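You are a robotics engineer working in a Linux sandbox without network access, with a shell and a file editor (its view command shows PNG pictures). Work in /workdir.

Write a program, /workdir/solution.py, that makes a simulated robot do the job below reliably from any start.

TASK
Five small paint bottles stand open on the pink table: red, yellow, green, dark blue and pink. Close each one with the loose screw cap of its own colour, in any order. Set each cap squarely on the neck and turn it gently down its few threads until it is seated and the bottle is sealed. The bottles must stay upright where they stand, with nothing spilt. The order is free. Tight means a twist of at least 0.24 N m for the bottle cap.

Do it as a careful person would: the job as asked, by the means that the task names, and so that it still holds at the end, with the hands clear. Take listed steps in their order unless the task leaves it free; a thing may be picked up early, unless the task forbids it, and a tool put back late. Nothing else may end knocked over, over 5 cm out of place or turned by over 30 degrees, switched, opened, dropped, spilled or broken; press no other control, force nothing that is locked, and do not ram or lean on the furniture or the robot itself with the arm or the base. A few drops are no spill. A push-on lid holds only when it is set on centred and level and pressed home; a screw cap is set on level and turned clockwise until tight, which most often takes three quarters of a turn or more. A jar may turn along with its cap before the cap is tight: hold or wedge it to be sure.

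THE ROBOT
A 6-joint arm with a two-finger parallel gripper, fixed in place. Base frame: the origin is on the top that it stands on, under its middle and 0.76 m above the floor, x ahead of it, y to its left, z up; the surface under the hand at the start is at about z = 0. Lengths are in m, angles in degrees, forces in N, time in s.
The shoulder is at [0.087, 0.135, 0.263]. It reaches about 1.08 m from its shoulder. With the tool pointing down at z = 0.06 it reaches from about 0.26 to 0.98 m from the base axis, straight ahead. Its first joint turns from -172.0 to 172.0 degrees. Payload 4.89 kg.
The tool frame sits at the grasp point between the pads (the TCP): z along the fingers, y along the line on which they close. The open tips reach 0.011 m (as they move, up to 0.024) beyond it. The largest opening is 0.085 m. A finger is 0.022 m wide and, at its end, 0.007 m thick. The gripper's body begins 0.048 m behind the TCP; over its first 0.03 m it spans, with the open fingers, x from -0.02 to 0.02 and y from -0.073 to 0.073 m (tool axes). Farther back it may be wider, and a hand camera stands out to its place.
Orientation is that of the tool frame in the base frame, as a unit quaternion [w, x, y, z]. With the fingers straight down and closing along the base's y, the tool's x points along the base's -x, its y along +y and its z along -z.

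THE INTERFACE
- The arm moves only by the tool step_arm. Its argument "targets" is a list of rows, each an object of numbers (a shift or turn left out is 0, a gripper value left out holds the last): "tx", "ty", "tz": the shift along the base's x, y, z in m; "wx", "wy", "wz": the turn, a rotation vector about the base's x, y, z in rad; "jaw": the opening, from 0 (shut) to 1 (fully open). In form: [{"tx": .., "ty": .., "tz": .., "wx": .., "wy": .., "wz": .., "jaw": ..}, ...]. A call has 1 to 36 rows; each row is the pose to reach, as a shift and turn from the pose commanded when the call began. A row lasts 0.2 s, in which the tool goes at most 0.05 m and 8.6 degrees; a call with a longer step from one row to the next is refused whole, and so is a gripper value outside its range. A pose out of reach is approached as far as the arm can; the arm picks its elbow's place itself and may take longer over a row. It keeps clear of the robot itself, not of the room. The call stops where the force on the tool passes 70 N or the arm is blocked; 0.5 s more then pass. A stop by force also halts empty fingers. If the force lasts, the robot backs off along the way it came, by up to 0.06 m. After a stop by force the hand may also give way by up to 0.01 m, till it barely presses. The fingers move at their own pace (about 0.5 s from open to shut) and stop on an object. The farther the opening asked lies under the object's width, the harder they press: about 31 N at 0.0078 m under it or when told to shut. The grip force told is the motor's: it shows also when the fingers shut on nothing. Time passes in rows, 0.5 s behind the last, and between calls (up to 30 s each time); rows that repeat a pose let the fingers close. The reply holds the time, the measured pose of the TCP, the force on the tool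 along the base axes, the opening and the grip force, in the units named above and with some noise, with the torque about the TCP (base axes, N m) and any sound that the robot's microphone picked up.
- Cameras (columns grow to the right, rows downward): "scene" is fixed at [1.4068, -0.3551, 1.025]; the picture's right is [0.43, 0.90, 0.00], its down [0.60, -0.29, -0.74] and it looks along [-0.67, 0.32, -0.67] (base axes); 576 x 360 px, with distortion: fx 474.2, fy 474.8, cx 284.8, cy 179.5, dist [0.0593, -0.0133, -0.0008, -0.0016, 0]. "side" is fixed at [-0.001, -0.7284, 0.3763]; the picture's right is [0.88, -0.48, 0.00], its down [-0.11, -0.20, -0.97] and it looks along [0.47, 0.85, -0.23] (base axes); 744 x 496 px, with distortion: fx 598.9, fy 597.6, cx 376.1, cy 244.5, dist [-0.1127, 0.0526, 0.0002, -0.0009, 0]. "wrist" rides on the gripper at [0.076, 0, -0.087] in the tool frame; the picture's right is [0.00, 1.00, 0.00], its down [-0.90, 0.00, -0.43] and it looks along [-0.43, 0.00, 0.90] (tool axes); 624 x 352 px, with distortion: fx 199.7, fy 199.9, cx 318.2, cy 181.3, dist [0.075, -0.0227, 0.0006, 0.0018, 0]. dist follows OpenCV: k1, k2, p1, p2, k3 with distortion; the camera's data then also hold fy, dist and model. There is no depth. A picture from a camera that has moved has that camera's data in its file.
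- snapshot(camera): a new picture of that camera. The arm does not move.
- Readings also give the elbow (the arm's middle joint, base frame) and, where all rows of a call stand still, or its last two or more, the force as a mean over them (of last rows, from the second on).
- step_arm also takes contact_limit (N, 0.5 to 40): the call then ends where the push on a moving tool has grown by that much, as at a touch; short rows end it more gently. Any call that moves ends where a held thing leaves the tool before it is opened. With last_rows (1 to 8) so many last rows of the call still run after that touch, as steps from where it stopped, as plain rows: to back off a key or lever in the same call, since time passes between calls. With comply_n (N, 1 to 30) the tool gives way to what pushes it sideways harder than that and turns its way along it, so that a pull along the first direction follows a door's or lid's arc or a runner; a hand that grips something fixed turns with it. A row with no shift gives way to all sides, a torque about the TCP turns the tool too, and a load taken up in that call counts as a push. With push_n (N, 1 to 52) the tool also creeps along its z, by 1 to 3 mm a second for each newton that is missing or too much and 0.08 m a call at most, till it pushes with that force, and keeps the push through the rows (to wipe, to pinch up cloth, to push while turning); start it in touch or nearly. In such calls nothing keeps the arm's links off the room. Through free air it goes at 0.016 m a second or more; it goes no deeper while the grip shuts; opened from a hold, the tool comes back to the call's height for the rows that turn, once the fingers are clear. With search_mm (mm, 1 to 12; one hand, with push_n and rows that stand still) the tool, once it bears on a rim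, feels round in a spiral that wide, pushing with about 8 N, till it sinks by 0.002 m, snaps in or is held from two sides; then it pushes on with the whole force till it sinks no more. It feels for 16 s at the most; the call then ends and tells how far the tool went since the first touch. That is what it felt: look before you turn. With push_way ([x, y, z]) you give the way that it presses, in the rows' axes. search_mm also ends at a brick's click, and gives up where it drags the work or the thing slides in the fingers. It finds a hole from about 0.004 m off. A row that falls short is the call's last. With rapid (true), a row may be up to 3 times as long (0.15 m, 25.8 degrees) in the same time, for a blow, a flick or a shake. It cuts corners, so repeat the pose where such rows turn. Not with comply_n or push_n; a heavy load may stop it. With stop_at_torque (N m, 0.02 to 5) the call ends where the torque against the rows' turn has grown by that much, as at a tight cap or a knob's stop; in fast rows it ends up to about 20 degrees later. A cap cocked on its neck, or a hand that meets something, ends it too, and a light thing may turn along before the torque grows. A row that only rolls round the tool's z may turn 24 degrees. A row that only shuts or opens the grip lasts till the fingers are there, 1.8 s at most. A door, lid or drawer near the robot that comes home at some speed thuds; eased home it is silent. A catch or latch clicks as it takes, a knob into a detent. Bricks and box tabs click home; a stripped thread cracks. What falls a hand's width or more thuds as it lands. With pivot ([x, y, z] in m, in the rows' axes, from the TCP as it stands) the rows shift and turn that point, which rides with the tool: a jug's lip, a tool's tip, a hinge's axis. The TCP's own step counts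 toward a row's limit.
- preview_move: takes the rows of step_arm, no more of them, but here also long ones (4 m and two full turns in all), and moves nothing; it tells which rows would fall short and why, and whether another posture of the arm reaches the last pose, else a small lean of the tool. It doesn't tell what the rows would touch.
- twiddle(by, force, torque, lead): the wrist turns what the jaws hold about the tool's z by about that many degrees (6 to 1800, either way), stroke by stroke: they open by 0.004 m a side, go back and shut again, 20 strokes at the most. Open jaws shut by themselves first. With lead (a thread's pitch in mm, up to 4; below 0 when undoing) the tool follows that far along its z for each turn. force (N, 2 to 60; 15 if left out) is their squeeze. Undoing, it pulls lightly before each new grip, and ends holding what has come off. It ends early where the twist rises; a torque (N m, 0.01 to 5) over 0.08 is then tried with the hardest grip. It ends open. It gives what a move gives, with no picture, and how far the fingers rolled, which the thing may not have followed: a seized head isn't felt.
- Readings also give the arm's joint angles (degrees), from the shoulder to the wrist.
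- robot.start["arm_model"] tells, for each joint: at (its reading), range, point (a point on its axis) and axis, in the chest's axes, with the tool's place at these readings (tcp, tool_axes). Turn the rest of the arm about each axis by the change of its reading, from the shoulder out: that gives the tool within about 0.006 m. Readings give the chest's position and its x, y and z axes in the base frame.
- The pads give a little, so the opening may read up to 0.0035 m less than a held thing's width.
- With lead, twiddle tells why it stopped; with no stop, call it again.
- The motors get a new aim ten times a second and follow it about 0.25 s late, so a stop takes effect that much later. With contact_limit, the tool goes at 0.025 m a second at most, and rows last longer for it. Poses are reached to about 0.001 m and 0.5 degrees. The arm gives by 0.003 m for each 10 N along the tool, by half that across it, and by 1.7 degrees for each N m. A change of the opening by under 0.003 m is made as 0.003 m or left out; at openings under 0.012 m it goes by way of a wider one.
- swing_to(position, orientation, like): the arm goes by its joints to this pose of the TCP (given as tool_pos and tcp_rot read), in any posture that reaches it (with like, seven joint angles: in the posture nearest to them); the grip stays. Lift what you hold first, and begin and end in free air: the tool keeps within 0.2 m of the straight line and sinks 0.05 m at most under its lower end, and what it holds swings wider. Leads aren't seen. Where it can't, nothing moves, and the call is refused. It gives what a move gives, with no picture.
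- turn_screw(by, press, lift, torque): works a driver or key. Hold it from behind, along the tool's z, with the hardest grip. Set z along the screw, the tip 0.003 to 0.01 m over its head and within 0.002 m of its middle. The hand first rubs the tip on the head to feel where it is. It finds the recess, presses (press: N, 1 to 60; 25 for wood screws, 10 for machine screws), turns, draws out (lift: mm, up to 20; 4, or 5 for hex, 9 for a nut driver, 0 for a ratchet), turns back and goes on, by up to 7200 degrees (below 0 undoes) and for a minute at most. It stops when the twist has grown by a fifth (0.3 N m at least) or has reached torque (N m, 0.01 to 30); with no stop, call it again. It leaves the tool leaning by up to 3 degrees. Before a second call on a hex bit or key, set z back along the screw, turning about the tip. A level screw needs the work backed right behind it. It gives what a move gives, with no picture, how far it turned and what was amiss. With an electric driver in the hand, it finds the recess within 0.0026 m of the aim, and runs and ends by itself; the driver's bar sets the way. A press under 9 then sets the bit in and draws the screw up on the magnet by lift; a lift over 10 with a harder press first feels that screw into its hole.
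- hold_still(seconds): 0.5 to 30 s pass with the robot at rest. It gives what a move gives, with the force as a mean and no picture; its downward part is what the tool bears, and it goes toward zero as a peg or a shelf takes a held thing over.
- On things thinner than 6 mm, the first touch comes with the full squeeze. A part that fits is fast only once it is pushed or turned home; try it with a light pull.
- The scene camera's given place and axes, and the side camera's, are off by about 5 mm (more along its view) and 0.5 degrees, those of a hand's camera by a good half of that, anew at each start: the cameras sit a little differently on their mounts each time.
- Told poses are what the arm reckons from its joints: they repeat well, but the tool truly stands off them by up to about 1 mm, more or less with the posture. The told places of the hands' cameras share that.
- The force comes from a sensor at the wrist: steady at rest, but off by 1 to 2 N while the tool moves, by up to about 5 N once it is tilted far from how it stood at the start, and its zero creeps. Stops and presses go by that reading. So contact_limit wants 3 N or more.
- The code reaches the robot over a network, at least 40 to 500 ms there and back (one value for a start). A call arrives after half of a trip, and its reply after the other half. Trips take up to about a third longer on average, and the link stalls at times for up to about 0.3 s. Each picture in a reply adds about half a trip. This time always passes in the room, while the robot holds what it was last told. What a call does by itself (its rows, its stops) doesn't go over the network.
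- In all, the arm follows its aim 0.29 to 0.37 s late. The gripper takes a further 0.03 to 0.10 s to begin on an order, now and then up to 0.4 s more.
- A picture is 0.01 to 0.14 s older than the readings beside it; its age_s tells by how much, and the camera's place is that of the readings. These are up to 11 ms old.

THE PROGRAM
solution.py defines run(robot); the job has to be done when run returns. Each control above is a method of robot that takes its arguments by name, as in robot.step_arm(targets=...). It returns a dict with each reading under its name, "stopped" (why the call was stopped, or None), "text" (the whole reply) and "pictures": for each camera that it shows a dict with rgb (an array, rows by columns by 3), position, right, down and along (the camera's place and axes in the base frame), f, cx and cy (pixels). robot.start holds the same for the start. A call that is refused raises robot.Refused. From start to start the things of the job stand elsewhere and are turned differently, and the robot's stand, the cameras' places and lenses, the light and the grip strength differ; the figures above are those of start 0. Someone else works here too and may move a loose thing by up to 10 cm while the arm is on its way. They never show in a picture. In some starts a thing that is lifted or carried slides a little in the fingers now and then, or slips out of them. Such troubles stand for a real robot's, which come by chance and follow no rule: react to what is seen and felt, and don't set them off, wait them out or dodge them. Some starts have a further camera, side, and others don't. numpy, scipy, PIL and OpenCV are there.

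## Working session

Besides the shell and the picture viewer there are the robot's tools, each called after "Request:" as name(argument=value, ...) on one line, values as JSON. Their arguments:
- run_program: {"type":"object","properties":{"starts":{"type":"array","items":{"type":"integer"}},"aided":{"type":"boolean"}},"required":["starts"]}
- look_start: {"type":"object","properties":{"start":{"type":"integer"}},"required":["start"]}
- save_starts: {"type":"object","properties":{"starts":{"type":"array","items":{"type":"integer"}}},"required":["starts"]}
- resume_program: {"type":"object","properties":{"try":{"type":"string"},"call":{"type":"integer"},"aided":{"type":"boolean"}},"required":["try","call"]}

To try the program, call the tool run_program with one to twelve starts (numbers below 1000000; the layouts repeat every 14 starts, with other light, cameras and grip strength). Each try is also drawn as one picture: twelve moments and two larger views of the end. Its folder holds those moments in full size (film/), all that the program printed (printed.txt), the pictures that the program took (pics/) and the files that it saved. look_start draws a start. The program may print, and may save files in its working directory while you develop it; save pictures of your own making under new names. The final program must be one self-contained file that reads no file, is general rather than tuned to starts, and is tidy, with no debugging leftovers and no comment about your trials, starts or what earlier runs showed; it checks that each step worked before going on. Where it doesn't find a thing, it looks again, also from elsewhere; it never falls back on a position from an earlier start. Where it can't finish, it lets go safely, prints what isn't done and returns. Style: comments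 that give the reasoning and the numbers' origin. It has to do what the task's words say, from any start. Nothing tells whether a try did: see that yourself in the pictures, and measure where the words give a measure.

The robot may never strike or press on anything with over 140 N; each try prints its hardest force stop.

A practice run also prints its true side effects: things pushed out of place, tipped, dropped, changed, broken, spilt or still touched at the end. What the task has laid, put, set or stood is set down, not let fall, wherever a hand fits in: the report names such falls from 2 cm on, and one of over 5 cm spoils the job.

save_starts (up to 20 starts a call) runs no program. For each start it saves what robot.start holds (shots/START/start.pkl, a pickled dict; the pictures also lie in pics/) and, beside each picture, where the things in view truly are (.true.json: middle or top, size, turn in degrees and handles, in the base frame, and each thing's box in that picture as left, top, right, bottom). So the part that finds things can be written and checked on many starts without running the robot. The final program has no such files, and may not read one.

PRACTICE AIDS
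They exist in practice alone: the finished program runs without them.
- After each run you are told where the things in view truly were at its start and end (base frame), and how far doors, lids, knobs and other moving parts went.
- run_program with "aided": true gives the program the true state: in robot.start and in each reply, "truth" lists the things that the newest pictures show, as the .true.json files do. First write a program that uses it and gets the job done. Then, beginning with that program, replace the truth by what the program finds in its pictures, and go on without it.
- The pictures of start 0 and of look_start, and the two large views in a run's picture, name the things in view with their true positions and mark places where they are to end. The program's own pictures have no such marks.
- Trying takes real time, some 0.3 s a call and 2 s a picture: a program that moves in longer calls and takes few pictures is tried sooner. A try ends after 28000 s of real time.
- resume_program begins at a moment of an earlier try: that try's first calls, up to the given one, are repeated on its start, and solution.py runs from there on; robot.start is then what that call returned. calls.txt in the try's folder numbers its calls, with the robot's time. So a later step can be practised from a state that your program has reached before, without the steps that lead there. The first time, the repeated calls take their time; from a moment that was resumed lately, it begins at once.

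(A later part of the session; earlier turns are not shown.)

View /tmp/scene0.png

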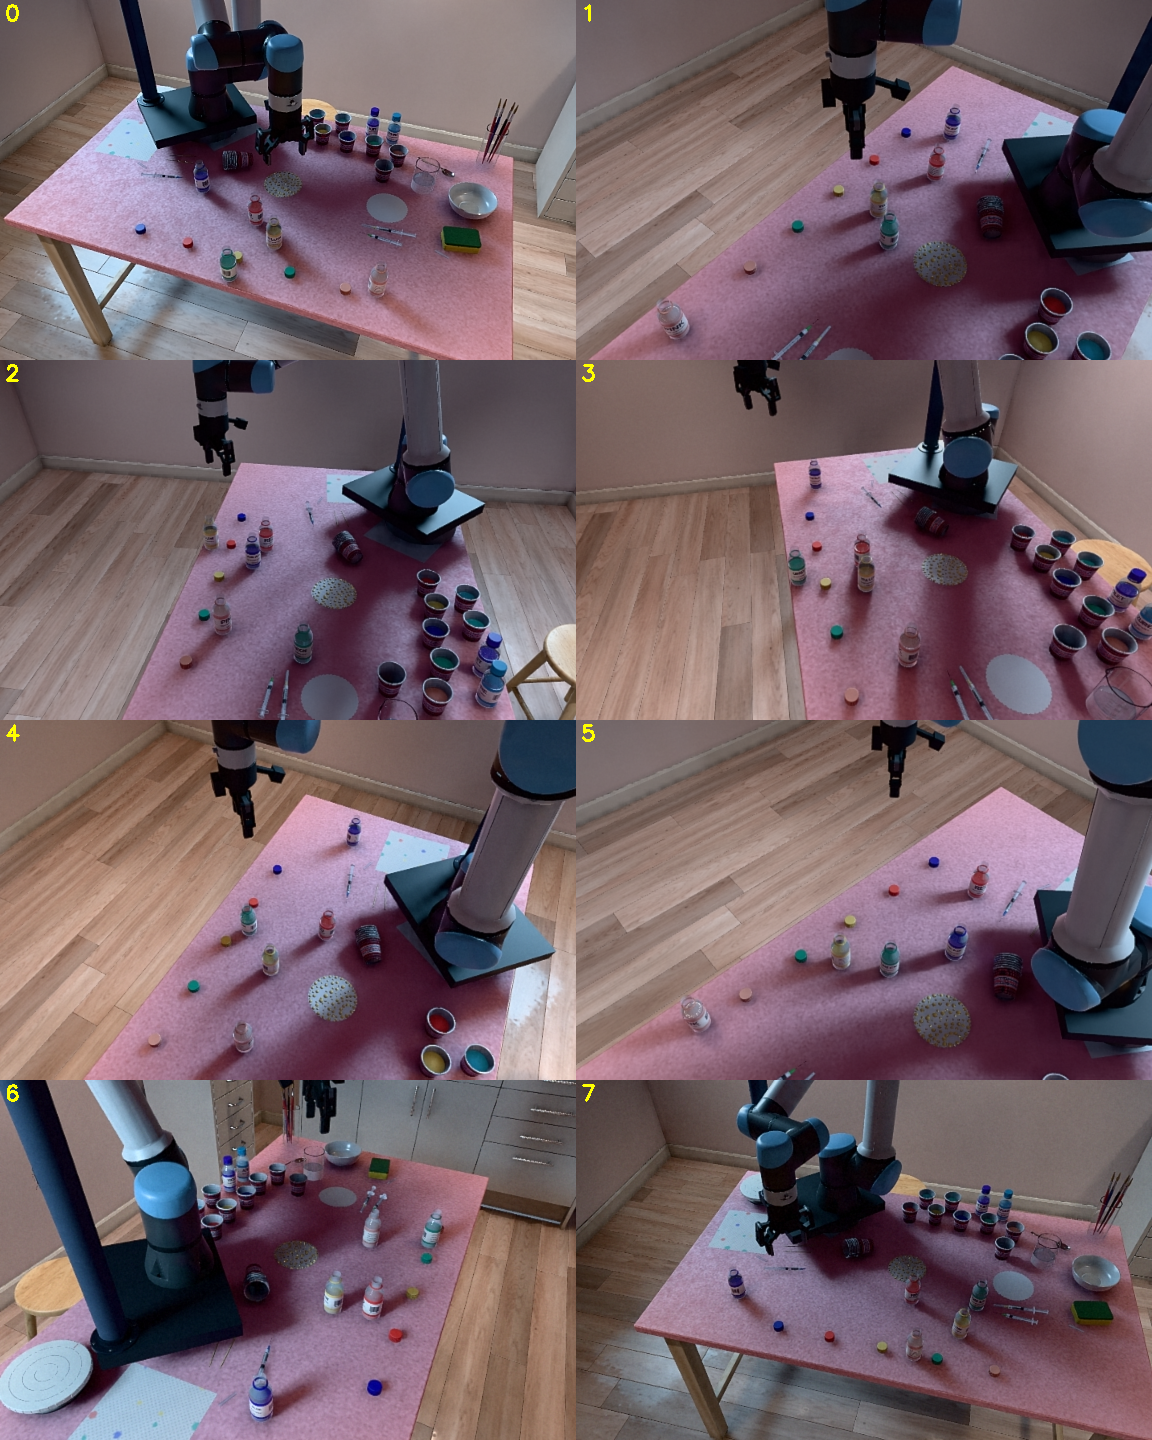

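View /tmp/scene1.png

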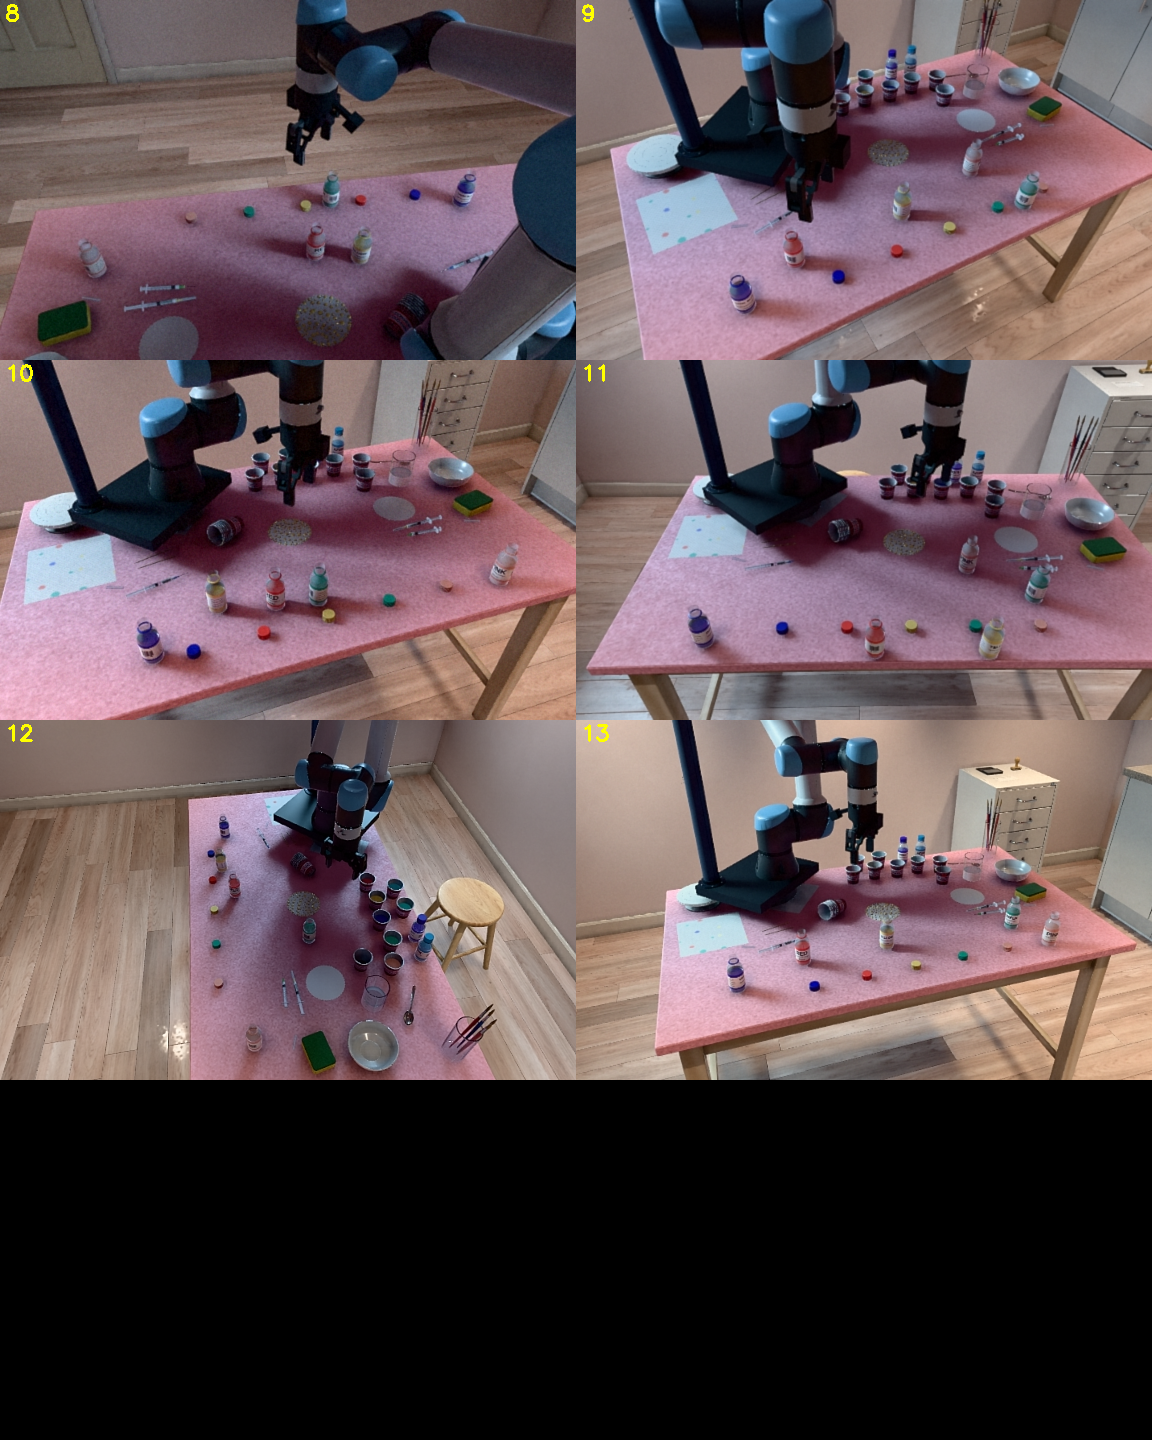

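View /tmp/wrist0.png

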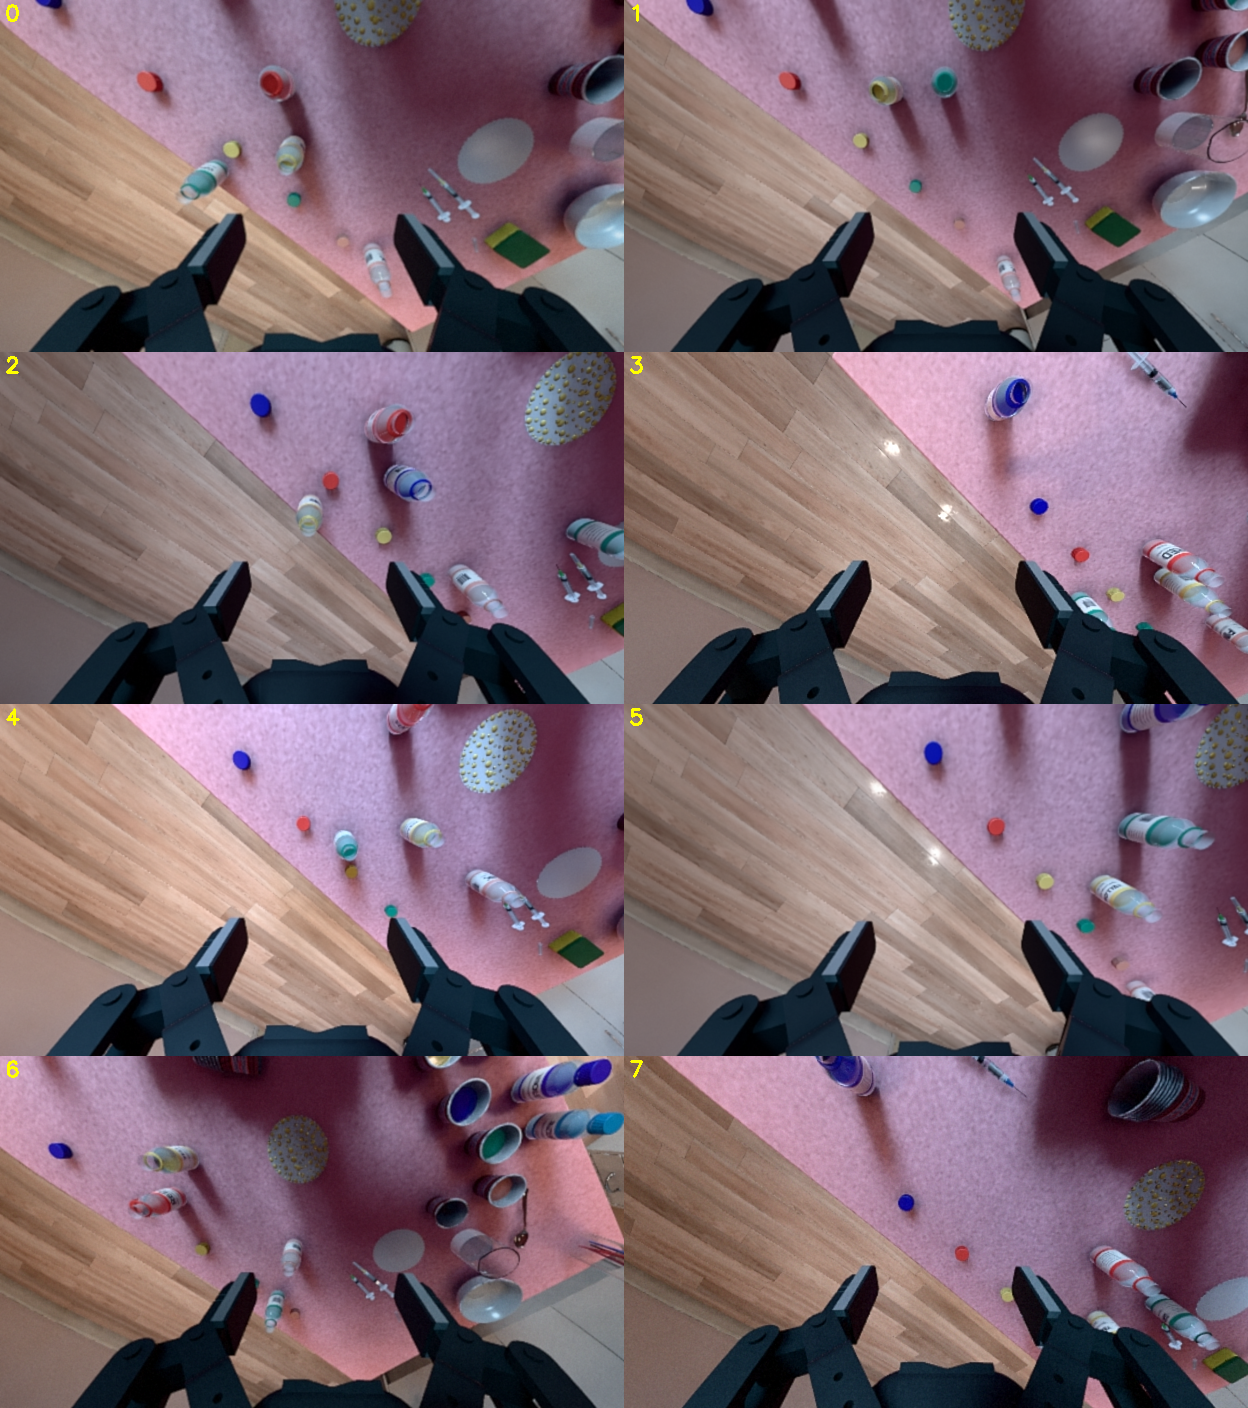

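View /tmp/wrist1.png

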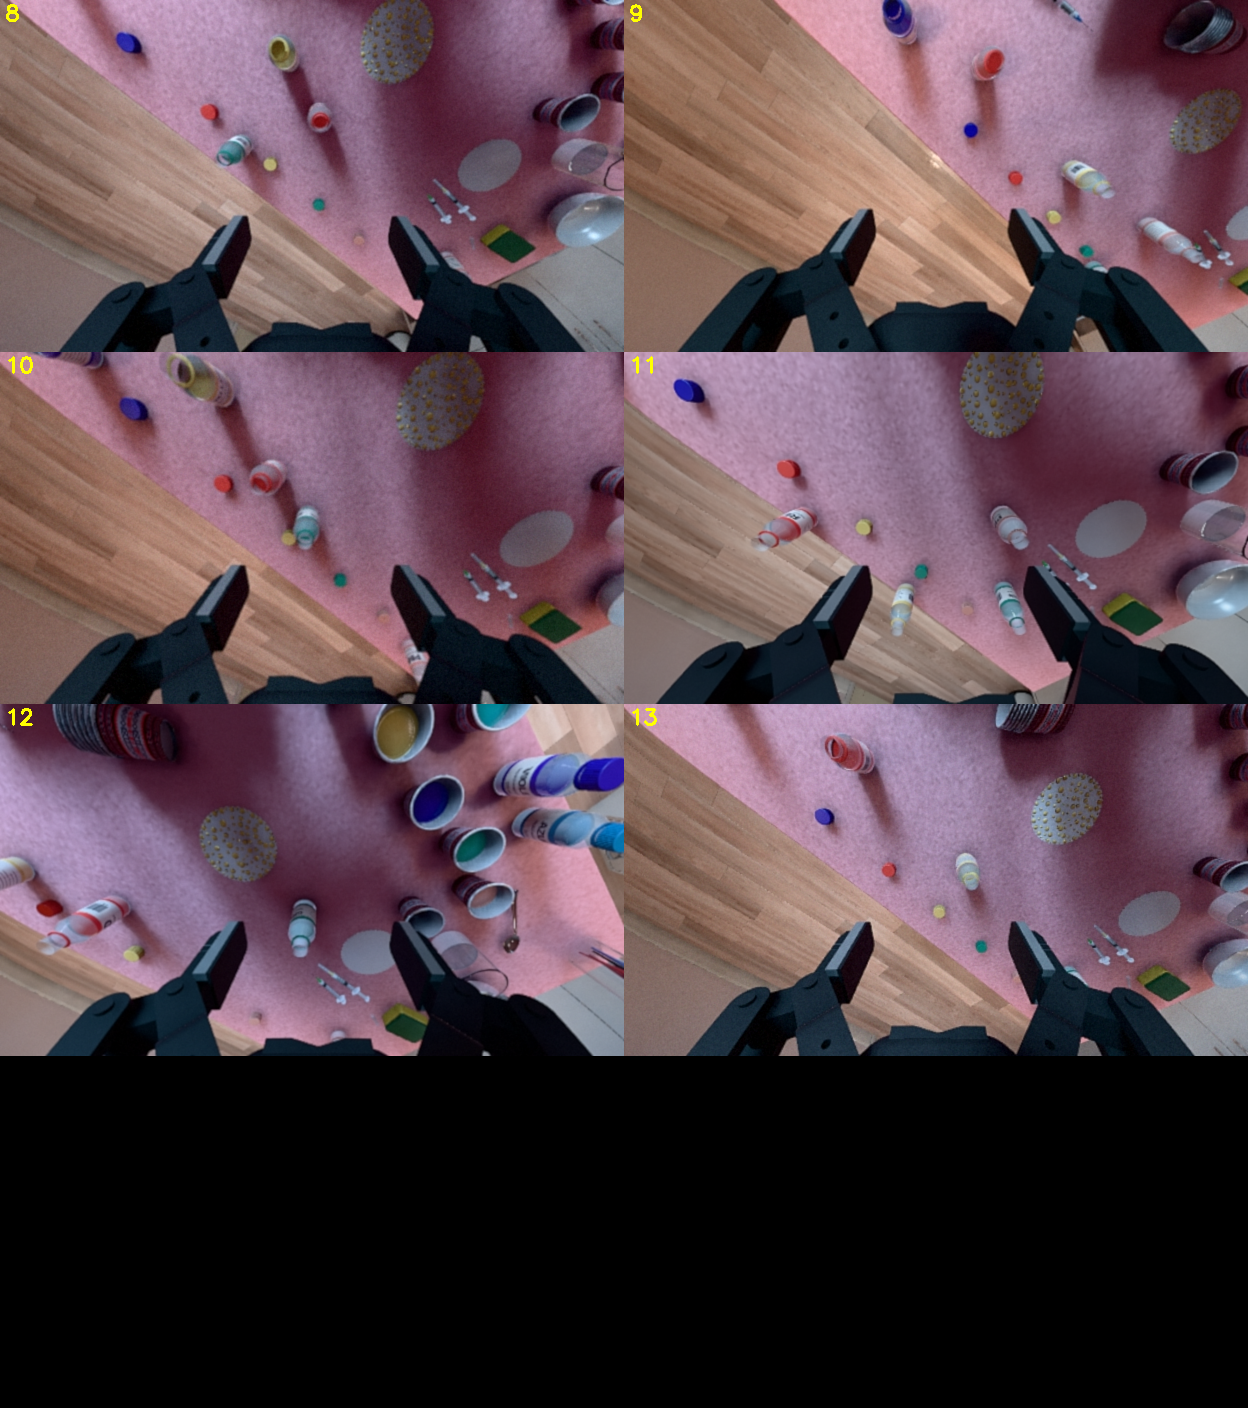

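```bash
cd /workdir; cat > lib0.py <<'E'
import numpy as np, math, pickle, time
from scipy.spatial.transform import Rotation as Rot
DOWN=Rot.from_quat([0,1,0,0])
def rot_of(q): return Rot.from_quat([q[1],q[2],q[3],q[0]])
def down(yaw): return Rot.from_euler('z',yaw,degrees=True)*DOWN
class Arm:
    def __init__(s,robot):
        s.r=robot; s.last=robot.start
        s.p=np.array(robot.start['tool_pos'],float); s.R=rot_of(robot.start['tcp_rot']); s.jaw=1
    def sync(s):
        s.p=np.array(s.last['tool_pos'],float); s.R=rot_of(s.last['tcp_rot'])
    def show(s,tag):
        r=s.last
        R=rot_of(r['tcp_rot']); e=(R*DOWN.inv()).as_euler('zyx',degrees=True)
        print(tag,'t',r['time'],'p',r['tool_pos'],'e',np.round(e,2),'F',r['contact_force'],'T',r['ft_torque'],'w',r['gripper_width'],'ff',r['finger_force'],'stop',r['stopped'],list(r.get('pictures',{})))
    def go(s,p=None,R=None,jaw=None,step=0.045,astep=8,n=None,hold=0,**kw):
        p=s.p if p is None else np.array(p,float); R=s.R if R is None else R
        d=p-s.p; w=(R*s.R.inv()).as_rotvec()
        if n is None: n=max(1,math.ceil(np.linalg.norm(d)/step),math.ceil(np.degrees(np.linalg.norm(w))/astep))
        rows=[]
        for i in list(range(1,n+1))+[n]*hold:
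            a=i/n
            row=dict(zip(['tx','ty','tz','wx','wy','wz'],map(float,np.r_[d*a,w*a])))
            if jaw is not None: row['jaw']=float(jaw)
            rows.append(row)
        s.last=s.r.step_arm(targets=rows,**kw)
        s.p=p; s.R=R
        if s.last['stopped'] or 'push_n' in kw: s.sync()
        return s.last
E
cat > solution.py <<'E'
import sys; sys.path.insert(0,'/workdir')
from lib0 import *
def run(robot):
    print(robot.start['truth'])
    print(dir(robot))
    a=Arm(robot)
    cap=np.array([0.516,-0.233]); b=np.array([0.516,-0.028])
    a.go([*b,0.2],down(0)); a.show('over bottle'); print(a.last['text']); print(a.last.keys())
    a.go([*b,0.15],down(0)); a.show('over bottle')
    robot.snapshot(camera='wrist')
    a.go([b[0]+0.07,b[1],0.14],down(0)); a.show('over bottle')
    robot.snapshot(camera='wrist')
    a.go([*b,0.2]); a.go([*cap,0.2]); a.go([*cap,0.07],jaw=0.6); a.show('over cap')
    robot.snapshot(camera='wrist')
    a.go([*cap,0.027]); a.show('at cap')
    a.go(jaw=0,hold=2); a.show('grip'); print(a.last['text'])
    a.go([*cap,0.18]); a.show('lift')
    robot.snapshot(camera='wrist')
    a.go([*b,0.18],down(90)); a.go([*b,0.142],hold=2); a.show('over')
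    robot.snapshot(camera='wrist'); robot.snapshot(camera='side')
    a.go([*b,0.115],step=0.002,contact_limit=4); a.show('touch'); print(a.last['text'])
    robot.snapshot(camera='wrist'); robot.snapshot(camera='side')
    a.go(push_n=10,hold=5); a.show('push'); print(a.last['text'])
    for k in range(8):
        yaw=60-30*k
        a.go(None,down(yaw),astep=6,push_n=15,stop_at_torque=0.3); a.show(f'turn {yaw}'); print(a.last['text'])
        print([t for t in a.last.get('truth',[]) if 'red' in t['name'] or 'cap' in t['name']])
        if a.last['stopped']: break
    a.go(jaw=0.6,hold=2); a.go(a.p+[0,0,0.1])
E
```

```text
(no output)
```

Request:
run_program(starts=[0], aided=true)

```text
start 0: the program ran to its end; ended at 39 s after 31 calls; force stops 0; side effects: none; picture: runs/002_start0/film.png
truly, at the start (base frame, m): bottle of green watercolour middle [0.665, -0.165, 0.055], turned -72.0 degrees; bottle of red watercolour middle [0.516, -0.028, 0.055], turned -11.0 degrees; bottle of yellow watercolour middle [0.619, -0.016, 0.055], turned 68.0 degrees; bottle of dark blue watercolour middle [0.317, -0.125, 0.055], turned -22.0 degrees; bottle of pink watercolour middle [0.868, 0.156, 0.055], turned -159.0 degrees; bottle cap middle [0.728, -0.021, 0.008], turned 45.0 degrees; bottle cap middle [0.622, -0.127, 0.008], turned 45.0 degrees; scalloped card middle [0.405, 0.111, 0.001], turned 20.0 degrees; bottle cap middle [0.834, 0.085, 0.008], turned 45.0 degrees; bottle cap middle [0.516, -0.233, 0.008], turned 45.0 degrees; green-hub syringe middle [0.725, 0.257, 0.005], turned -49.0 degrees; green-hub syringe plunger middle [0.749, 0.277, 0.006], slid to -0.0 (shut 0.0, open 0.053); yellow-hub syringe middle [0.703, 0.286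, 0.005], turned -42.0 degrees; stacked paper cup middle [0.266, 0.03, 0.025], turned 169.0 degrees; stacked paper cup middle [0.265, 0.025, 0.026], turned -159.0 degrees; stacked paper cup middle [0.264, 0.02, 0.027], turned -5.0 degrees
truly, at the end (base frame, m): bottle of green watercolour middle [0.665, -0.165, 0.055], turned -72.0 degrees; bottle of red watercolour middle [0.517, -0.028, 0.055], turned -14.0 degrees; bottle of yellow watercolour middle [0.619, -0.016, 0.055], turned 68.0 degrees; bottle of dark blue watercolour middle [0.317, -0.125, 0.055], turned -22.0 degrees; bottle of pink watercolour middle [0.868, 0.156, 0.055], turned -159.0 degrees; bottle cap middle [0.517, -0.028, 0.106], turned -104.0 degrees; bottle cap middle [0.622, -0.127, 0.008], turned 45.0 degrees; scalloped card middle [0.405, 0.111, 0.001], turned 20.0 degrees; bottle cap middle [0.728, -0.021, 0.008], turned 45.0 degrees; innermost cup of the lying stack middle [0.26, -0.002, 0.03], turned -13.0 degrees; stacked paper cup middle [0.261, 0.003, 0.029], turned 175.0 degrees; stacked paper cup middle [0.262, 0.009, 0.028], turned 154.0 degrees; stacked paper cup middle [0.263, 0.014, 0.027], turned -20.0 degrees; stacked paper cup middle [0.264, 0.02, 0.027], turned -5.0 degrees; stacked paper cup middle [0.265, 0.025, 0.026], turned -159.0 degrees; stacked paper cup middle [0.266, 0.03, 0.025], turned 169.0 degrees
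truly, parts that move: green-hub syringe plunger slides from 0 (shut) to 53 (open) mm: -0 at the start, -0 to -0 on the way, -0 at the end; blue-hub syringe plunger slides from 0 (shut) to 53 (open) mm: 30.6 at the start, 30.6 to 30.6 on the way, 30.6 at the end
le cap', 'centre': [0.728, -0.021, 0.008], 'size': [0.028, 0.028, 0.016], 'yaw': 45.0, 'tilt': 0, 'foot_top_z': [0.0, 0.016]}]
turn -120 t 34.2 p [0.5169, -0.0277, 0.1249] e [-1.2025e+02  1.0000e-01 -6.0000e-02] F [-2.0, 0.7, 15.7] T [-0.01, 0.1, 0.03] w 0.0272 ff 30.5 stop None []
time: 34.2
tool_pos: [0.5169, -0.0277, 0.1249]
tcp_rot: [0.0, 0.867, 0.498, -0.001]
contact_force: [-2.0, 0.7, 15.7]
ft_torque: [-0.01, 0.1, 0.03]
gripper_width: 0.0272
finger_force: 30.5
joint angles: [-20.5, 13.3, 0.0, 128.8, 142.0, 90.1, 99.7]
elbow: [0.1542, -0.0278, 0.6771]
joints allow a turn about the tool's z of: [70.0, -270.0]
chest position: [-0.0, 0.0001, 0.2629]
chest axes: [[1.0, 0.0, 0.0003], [0.0, 1.0, 0.0], [-0.0003, 0.0, 1.0]]
[{'name': 'bottle of red watercolour', 'centre': [0.517, -0.028, 0.055], 'size': [0.042, 0.042, 0.11], 'yaw': -13.0, 'tilt': 0, 'foot_top_z': [0.0, 0.11]}, {'name': 'bottle cap', 'centre': [0.517, -0.028, 0.106], 'size': [0.028, 0.028, 0.016], 'yaw': -75.0, 'tilt': 0, 'foot_top_z': [0.098, 0.114]}, {'name': 'bottle cap', 'centre': [0.622, -0.127, 0.008], 'size': [0.028, 0.028, 0.016], 'yaw': 45.0, 'tilt': 0, 'foot_top_z': [0.0, 0.016]}, {'name': 'bottle cap', 'centre': [0.728, -0.021, 0.008], 'size': [0.028, 0.028, 0.016], 'yaw': 45.0, 'tilt': 0, 'foot_top_z': [0.0, 0.016]}]
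turn -150 t 35.9 p [0.5168, -0.0279, 0.1247] e [-1.4973e+02 -2.2000e-01  6.0000e-02] F [-0.2, 1.8, 15.5] T [-0.1, 0.21, 0.03] w 0.0272 ff 30.1 stop None []
time: 35.9
tool_pos: [0.5168, -0.0279, 0.1247]
tcp_rot: [0.0, 0.965, 0.261, 0.002]
contact_force: [-0.2, 1.8, 15.5]
ft_torque: [-0.1, 0.21, 0.03]
gripper_width: 0.0272
finger_force: 30.1
joint angles: [-20.6, 13.2, 0.0, 129.1, 142.5, 89.9, 129.2]
elbow: [0.1542, -0.0278, 0.6771]
joints allow a turn about the tool's z of: [40.0, -300.0]
chest position: [-0.0, 0.0001, 0.2629]
chest axes: [[1.0, 0.0, 0.0003], [0.0, 1.0, 0.0], [-0.0003, 0.0, 1.0]]
[{'name': 'bottle of red watercolour', 'centre': [0.517, -0.028, 0.055], 'size': [0.042, 0.042, 0.11], 'yaw': -14.0, 'tilt': 0, 'foot_top_z': [0.0, 0.11]}, {'name': 'bottle cap', 'centre': [0.517, -0.028, 0.106], 'size': [0.028, 0.028, 0.016], 'yaw': -104.0, 'tilt': 0, 'foot_top_z': [0.098, 0.114]}, {'name': 'bottle cap', 'centre': [0.622, -0.127, 0.008], 'size': [0.028, 0.028, 0.016], 'yaw': 45.0, 'tilt': 0, 'foot_top_z': [0.0, 0.016]}, {'name': 'bottle cap', 'centre': [0.728, -0.021, 0.008], 'size': [0.028, 0.028, 0.016], 'yaw': 45.0, 'tilt': 0, 'foot_top_z': [0.0, 0.016]}]
```

```bash
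cd /workdir; ls runs/002_start0 runs/002_start0/pics; cat runs/002_start0/calls.txt; grep -v -E "^(time|tool_pos|tcp_rot|contact_force|ft_torque|gripper_w|finger_f|joint|elbow|chest)" runs/002_start0/printed.txt | cut -c1-520 | tail -n +2
```

```text
runs/002_start0:
calls.txt
film
film.png
pics
printed.txt
solution.py

runs/002_start0/pics:
000_scene.json
000_scene.png
000_side.json
000_side.png
000_wrist.json
000_wrist.png
003_wrist.json
003_wrist.png
005_wrist.json
005_wrist.png
010_wrist.json
010_wrist.png
015_wrist.json
015_wrist.png
019_wrist.json
019_wrist.png
020_side.json
020_side.png
022_wrist.json
022_wrist.png
023_side.json
023_side.png
1 1.3 s step_arm
2 2.4 s step_arm
3 2.5 s snapshot
4 3.6 s step_arm
5 3.7 s snapshot
6 5.0 s step_arm
7 6.7 s step_arm
8 8.0 s step_arm
9 8.1 s snapshot
10 9.1 s step_arm
11 10.6 s step_arm
12 12.1 s step_arm
13 12.1 s snapshot
14 15.3 s step_arm
15 16.6 s step_arm
16 16.6 s snapshot
17 16.7 s snapshot
18 19.4 s step_arm
19 19.4 s snapshot
20 19.5 s snapshot
21 21.5 s step_arm
22 23.4 s step_arm
23 25.1 s step_arm
24 27.0 s step_arm
25 28.9 s step_arm
26 30.6 s step_arm
27 32.3 s step_arm
28 34.2 s step_arm
29 35.9 s step_arm
30 37.8 s step_arm
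31 39.1 s step_arm
['Refused', '__class__', '__delattr__', '__dict__', '__dir__', '__doc__', '__eq__', '__firstlineno__', '__format__', '__ge__', '__getattr__', '__getattribute__', '__getstate__', '__gt__', '__hash__', '__init__', '__init_subclass__', '__le__', '__lt__', '__module__', '__ne__', '__new__', '__reduce__', '__reduce_ex__', '__repr__', '__setattr__', '__sizeof__', '__static_attributes__', '__str__', '__subclasshook__', '__weakref__', '_answer', '_n', 'start']
over bottle t 1.3 p [0.5167, -0.0279, 0.2002] e [ 0.   -0.11  0.11] F [-0.3, 0.1, 0.7] T [-0.03, -0.03, 0.01] w 0.0852 ff 0.1 stop None []
dict_keys(['stopped', 'text', 'time', 'tool_pos', 'tcp_rot', 'contact_force', 'ft_torque', 'gripper_width', 'finger_force', 'joint angles', 'elbow', "joints allow a turn about the tool's z of", 'chest position', 'chest axes', 'truth', 'pictures'])
over bottle t 2.4 p [0.5164, -0.0277, 0.1504] e [ 0.    0.11 -0.  ] F [0.1, 0.3, 0.3] T [-0.06, 0.01, 0.01] w 0.0852 ff 0.0 stop None []
over bottle t 3.6 p [0.5863, -0.0277, 0.14] e [ 0.    0.23 -0.  ] F [-0.6, -0.3, 0.1] T [0.03, -0.09, 0.01] w 0.0852 ff 0.0 stop None []
over cap t 8.0 p [0.5162, -0.2332, 0.0702] e [-0.    0.11  0.23] F [0.2, 0.1, -0.1] T [-0.03, 0.04, 0.01] w 0.0512 ff 0.0 stop None []
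at cap t 9.1 p [0.5161, -0.2322, 0.0268] e [-0.    0.11  0.11] F [0.0, -0.1, 0.6] T [0.01, 0.0, 0.01] w 0.0512 ff 0.1 stop None []
grip t 10.6 p [0.516, -0.2322, 0.027] e [-0.    0.11  0.11] F [-0.5, -0.3, 0.6] T [0.02, -0.06, 0.01] w 0.0272 ff 31.0 stop None []
mean force: [-0.16, -0.15, 0.82]
lift t 12.1 p [0.5161, -0.2329, 0.1803] e [-0.    0.11  0.11] F [0.0, 0.2, -0.3] T [-0.04, 0.0, 0.0] w 0.0272 ff 30.8 stop None []
over t 16.6 p [0.5163, -0.0276, 0.1416] e [90.16  0.   -0.  ] F [0.4, -0.2, 0.3] T [0.03, 0.06, 0.01] w 0.0272 ff 30.3 stop None []
touch t 19.4 p [0.5159, -0.0276, 0.1274] e [90.16  0.   -0.  ] F [-0.2, 0.5, 0.9] T [-0.08, -0.04, 0.0] w 0.0272 ff 30.3 stop stopped in row 10: the force on the tool changed by as much as was asked; the commanded pose now lies on the row's line, as far along as the tool got []
stopped in row 10: the force on the tool changed by as much as was asked; the commanded pose now lies on the row's line, as far along as the tool got
push t 21.5 p [0.5165, -0.0276, 0.1273] e [90.16  0.16 -0.  ] F [-2.8, 1.4, 11.1] T [-0.02, 0.16, 0.0] w 0.0272 ff 30.3 stop None []
mean force: [-2.27, 1.22, 9.68]
turn 60 t 23.4 p [0.5163, -0.0274, 0.127] e [59.75  0.1  -0.06] F [-3.8, 1.6, 13.8] T [0.07, 0.2, 0.03] w 0.0272 ff 30.3 stop None []
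[{'name': 'bottle of red watercolour', 'centre': [0.517, -0.028, 0.055], 'size': [0.042, 0.042, 0.11], 'yaw': -12.0, 'tilt': 0, 'foot_top_z': [0.0, 0.11]}, {'name': 'bottle cap', 'centre': [0.517, -0.028, 0.108], 'size': [0.028, 0.028, 0.016], 'yaw': 105.0, 'tilt': 0, 'foot_top_z': [0.1, 0.116]}, {'name': 'bottle cap', 'centre': [0.622, -0.127, 0.008], 'size': [0.028, 0.028, 0.016], 'yaw': 45.0, 'tilt': 0, 'foot_top_z': [0.0, 0.016]}, {'name': 'bottle cap', 'centre': [0.728, -0.021, 0.008], 'size': [0.028, 0.028, 0
turn 30 t 25.1 p [0.5164, -0.0275, 0.1267] e [ 3.013e+01 -3.000e-02 -1.100e-01] F [-3.3, 0.6, 14.1] T [0.18, 0.23, 0.04] w 0.0272 ff 31.3 stop None []
[{'name': 'bottle of red watercolour', 'centre': [0.517, -0.028, 0.055], 'size': [0.042, 0.042, 0.11], 'yaw': -12.0, 'tilt': 0, 'foot_top_z': [0.0, 0.11]}, {'name': 'bottle cap', 'centre': [0.517, -0.028, 0.108], 'size': [0.028, 0.028, 0.016], 'yaw': 75.0, 'tilt': 0, 'foot_top_z': [0.1, 0.116]}, {'name': 'bottle cap', 'centre': [0.622, -0.127, 0.008], 'size': [0.028, 0.028, 0.016], 'yaw': 45.0, 'tilt': 0, 'foot_top_z': [0.0, 0.016]}, {'name': 'bottle cap', 'centre': [0.728, -0.021, 0.008], 'size': [0.028, 0.028, 0.
turn 0 t 27.0 p [0.5165, -0.0276, 0.1264] e [ 0.34  0.   -0.  ] F [-0.6, 0.5, 12.6] T [-0.08, 0.1, 0.03] w 0.0272 ff 30.7 stop None []
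[{'name': 'bottle of red watercolour', 'centre': [0.517, -0.028, 0.055], 'size': [0.042, 0.042, 0.11], 'yaw': -12.0, 'tilt': 0, 'foot_top_z': [0.0, 0.11]}, {'name': 'bottle cap', 'centre': [0.517, -0.028, 0.108], 'size': [0.028, 0.028, 0.016], 'yaw': 46.0, 'tilt': 0, 'foot_top_z': [0.099, 0.116]}, {'name': 'bottle cap', 'centre': [0.622, -0.127, 0.008], 'size': [0.028, 0.028, 0.016], 'yaw': 45.0, 'tilt': 0, 'foot_top_z': [0.0, 0.016]}, {'name': 'bottle cap', 'centre': [0.728, -0.021, 0.008], 'size': [0.028, 0.028, 
turn -30 t 28.9 p [0.5172, -0.0278, 0.1262] e [-30.27   0.    -0.  ] F [-3.1, 0.7, 16.7] T [0.12, 0.19, 0.04] w 0.0272 ff 31.6 stop None []
[{'name': 'bottle of red watercolour', 'centre': [0.517, -0.028, 0.055], 'size': [0.042, 0.042, 0.11], 'yaw': -12.0, 'tilt': 0, 'foot_top_z': [0.0, 0.11]}, {'name': 'bottle cap', 'centre': [0.517, -0.028, 0.107], 'size': [0.028, 0.028, 0.016], 'yaw': 15.0, 'tilt': 0, 'foot_top_z': [0.099, 0.115]}, {'name': 'bottle cap', 'centre': [0.622, -0.127, 0.008], 'size': [0.028, 0.028, 0.016], 'yaw': 45.0, 'tilt': 0, 'foot_top_z': [0.0, 0.016]}, {'name': 'bottle cap', 'centre': [0.728, -0.021, 0.008], 'size': [0.028, 0.028, 
turn -60 t 30.6 p [0.5169, -0.0277, 0.1258] e [-6.01e+01 -1.00e-01 -6.00e-02] F [-1.1, 0.2, 13.2] T [-0.01, 0.03, 0.04] w 0.0272 ff 30.7 stop None []
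[{'name': 'bottle of red watercolour', 'centre': [0.517, -0.028, 0.055], 'size': [0.042, 0.042, 0.11], 'yaw': -13.0, 'tilt': 0, 'foot_top_z': [0.0, 0.11]}, {'name': 'bottle cap', 'centre': [0.517, -0.028, 0.107], 'size': [0.028, 0.028, 0.016], 'yaw': -15.0, 'tilt': 0, 'foot_top_z': [0.099, 0.115]}, {'name': 'bottle cap', 'centre': [0.622, -0.127, 0.008], 'size': [0.028, 0.028, 0.016], 'yaw': 45.0, 'tilt': 0, 'foot_top_z': [0.0, 0.016]}, {'name': 'bottle cap', 'centre': [0.728, -0.021, 0.008], 'size': [0.028, 0.028,
turn -90 t 32.3 p [0.5166, -0.0276, 0.1252] e [-8.984e+01 -8.000e-02 -8.000e-02] F [-1.3, -0.1, 12.6] T [0.07, 0.01, 0.04] w 0.0272 ff 30.8 stop None []
[{'name': 'bottle of red watercolour', 'centre': [0.517, -0.028, 0.055], 'size': [0.042, 0.042, 0.11], 'yaw': -13.0, 'tilt': 0, 'foot_top_z': [0.0, 0.11]}, {'name': 'bottle cap', 'centre': [0.517, -0.028, 0.107], 'size': [0.028, 0.028, 0.016], 'yaw': -44.0, 'tilt': 0, 'foot_top_z': [0.098, 0.115]}, {'name': 'bottle cap', 'centre': [0.622, -0.127, 0.008], 'size': [0.028, 0.028, 0.016], 'yaw': 45.0, 'tilt': 0, 'foot_top_z': [0.0, 0.016]}, {'name': 'bottle cap', 'centre': [0.728, -0.021, 0.008], 'size': [0.028, 0.028,
turn -120 t 34.2 p [0.5169, -0.0277, 0.1249] e [-1.2025e+02  1.0000e-01 -6.0000e-02] F [-2.0, 0.7, 15.7] T [-0.01, 0.1, 0.03] w 0.0272 ff 30.5 stop None []
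[{'name': 'bottle of red watercolour', 'centre': [0.517, -0.028, 0.055], 'size': [0.042, 0.042, 0.11], 'yaw': -13.0, 'tilt': 0, 'foot_top_z': [0.0, 0.11]}, {'name': 'bottle cap', 'centre': [0.517, -0.028, 0.106], 'size': [0.028, 0.028, 0.016], 'yaw': -75.0, 'tilt': 0, 'foot_top_z': [0.098, 0.114]}, {'name': 'bottle cap', 'centre': [0.622, -0.127, 0.008], 'size': [0.028, 0.028, 0.016], 'yaw': 45.0, 'tilt': 0, 'foot_top_z': [0.0, 0.016]}, {'name': 'bottle cap', 'centre': [0.728, -0.021, 0.008], 'size': [0.028, 0.028,
turn -150 t 35.9 p [0.5168, -0.0279, 0.1247] e [-1.4973e+02 -2.2000e-01  6.0000e-02] F [-0.2, 1.8, 15.5] T [-0.1, 0.21, 0.03] w 0.0272 ff 30.1 stop None []
[{'name': 'bottle of red watercolour', 'centre': [0.517, -0.028, 0.055], 'size': [0.042, 0.042, 0.11], 'yaw': -14.0, 'tilt': 0, 'foot_top_z': [0.0, 0.11]}, {'name': 'bottle cap', 'centre': [0.517, -0.028, 0.106], 'size': [0.028, 0.028, 0.016], 'yaw': -104.0, 'tilt': 0, 'foot_top_z': [0.098, 0.114]}, {'name': 'bottle cap', 'centre': [0.622, -0.127, 0.008], 'size': [0.028, 0.028, 0.016], 'yaw': 45.0, 'tilt': 0, 'foot_top_z': [0.0, 0.016]}, {'name': 'bottle cap', 'centre': [0.728, -0.021, 0.008], 'size': [0.028, 0.028
```

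View /workdir/runs/002_start0/film.png

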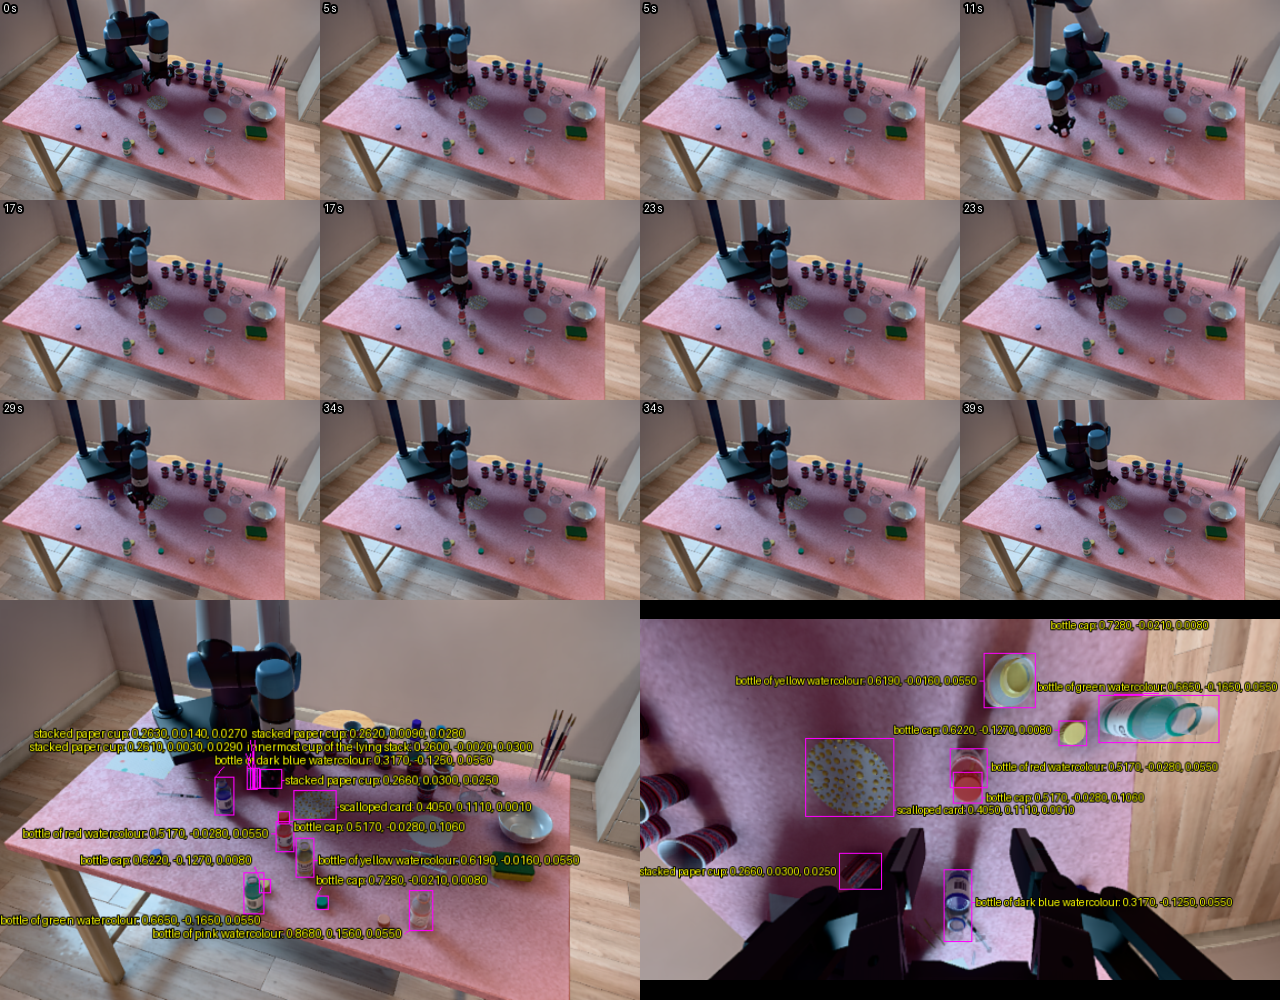

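```bash
cd /workdir; cat > mont.py <<'E'
import sys,cv2,numpy as np
def mont(ims,cols,out):
    h=max(i.shape[0] for i in ims); w=max(i.shape[1] for i in ims)
    ims=[cv2.copyMakeBorder(i,0,h-i.shape[0],0,w-i.shape[1],0) for i in ims]
    while len(ims)%cols: ims.append(np.zeros_like(ims[0]))
    cv2.imwrite(out,np.vstack([np.hstack(ims[i:i+cols]) for i in range(0,len(ims),cols)]))
if __name__=='__main__':
    mont([cv2.imread(f) for f in sys.argv[3:]],int(sys.argv[2]),sys.argv[1])
E
P=runs/002_start0/pics; python3 mont.py /tmp/a.png 2 $P/003_wrist.png $P/005_wrist.png $P/010_wrist.png $P/015_wrist.png $P/019_wrist.png $P/022_wrist.png
```

```text
(no output)
```

View /tmp/a.png

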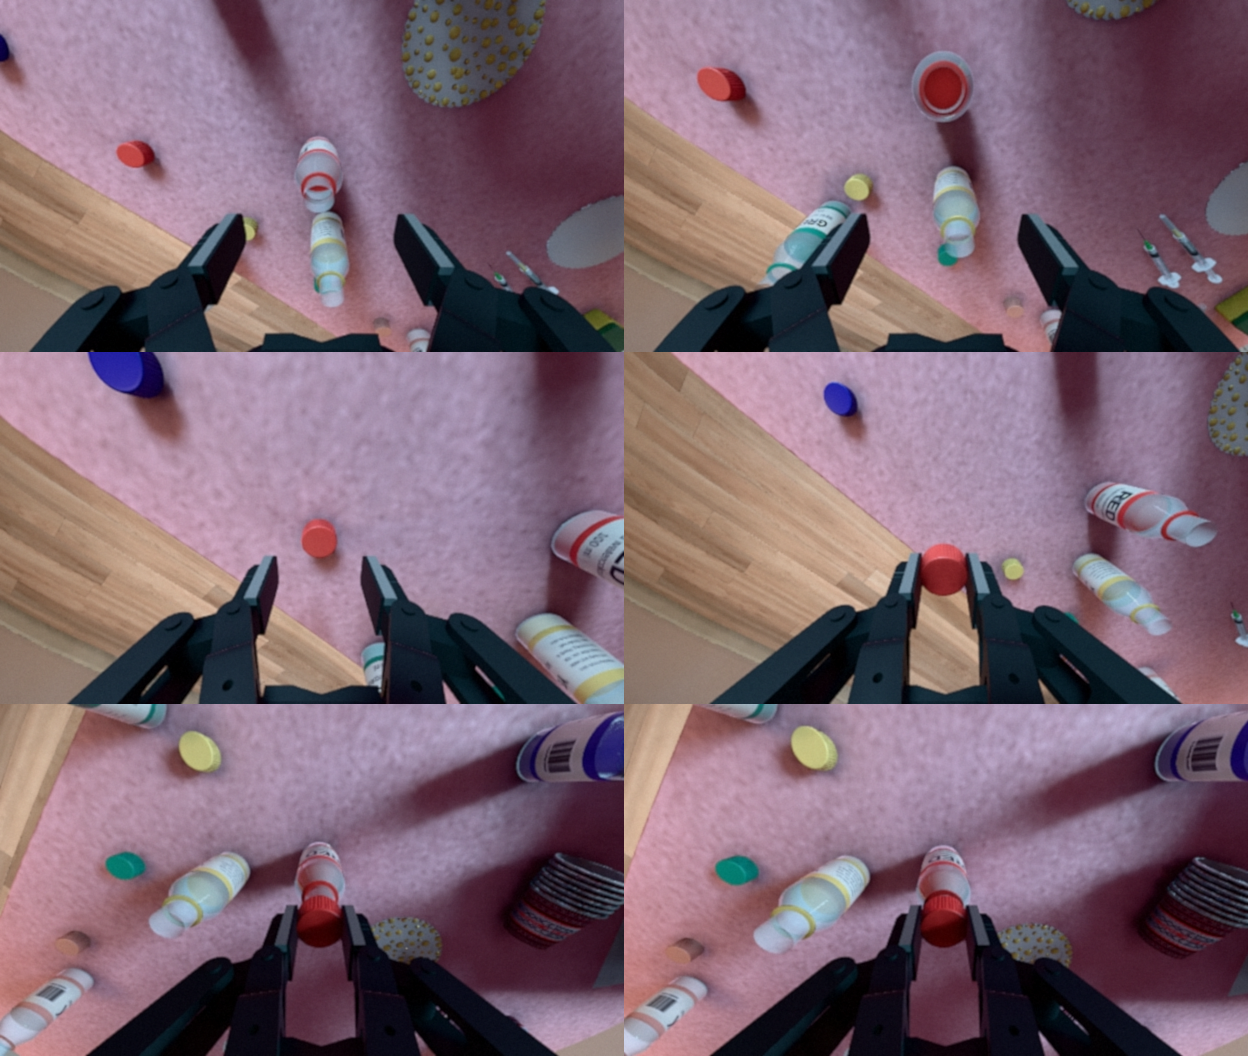

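```bash
cd /workdir; cat > solution.py <<'E'
import sys; sys.path.insert(0,'/workdir')
from lib0 import *
def tr(a,xy):
    print('     ',[(t['name'][:14],t['centre'],t['yaw'],t['tilt']) for t in a.last.get('truth',[]) if 'bottle' in t['name'] and np.hypot(t['centre'][0]-xy[0],t['centre'][1]-xy[1])<0.03])
def run(robot):
    a=Arm(robot); b=a.p[:2].copy()
    a.show('s')
    a.go(jaw=0.45,hold=1); a.show('open'); tr(a,b)
    a.go(None,down(0)); a.go(None,down(120),hold=1); a.show('back'); tr(a,b)
    a.go(jaw=0,hold=2); a.show('grip'); tr(a,b)
    a.go(push_n=25,hold=5); a.show('push'); tr(a,b)
    for k in range(1,24):
        yaw=120-10*k
        a.go(None,down(yaw),astep=5,push_n=25,stop_at_torque=0.5,hold=1); a.show(f'turn {yaw}'); tr(a,b)
        extra=[l for l in a.last['text'].split('\n') if l.split(':')[0] not in a.last]
        if extra: print('      ',extra)
        if a.last['stopped']: break
    a.go(jaw=0.6,hold=2); a.go(a.p+[0,0,0.1])
E
```

```text
(no output)
```

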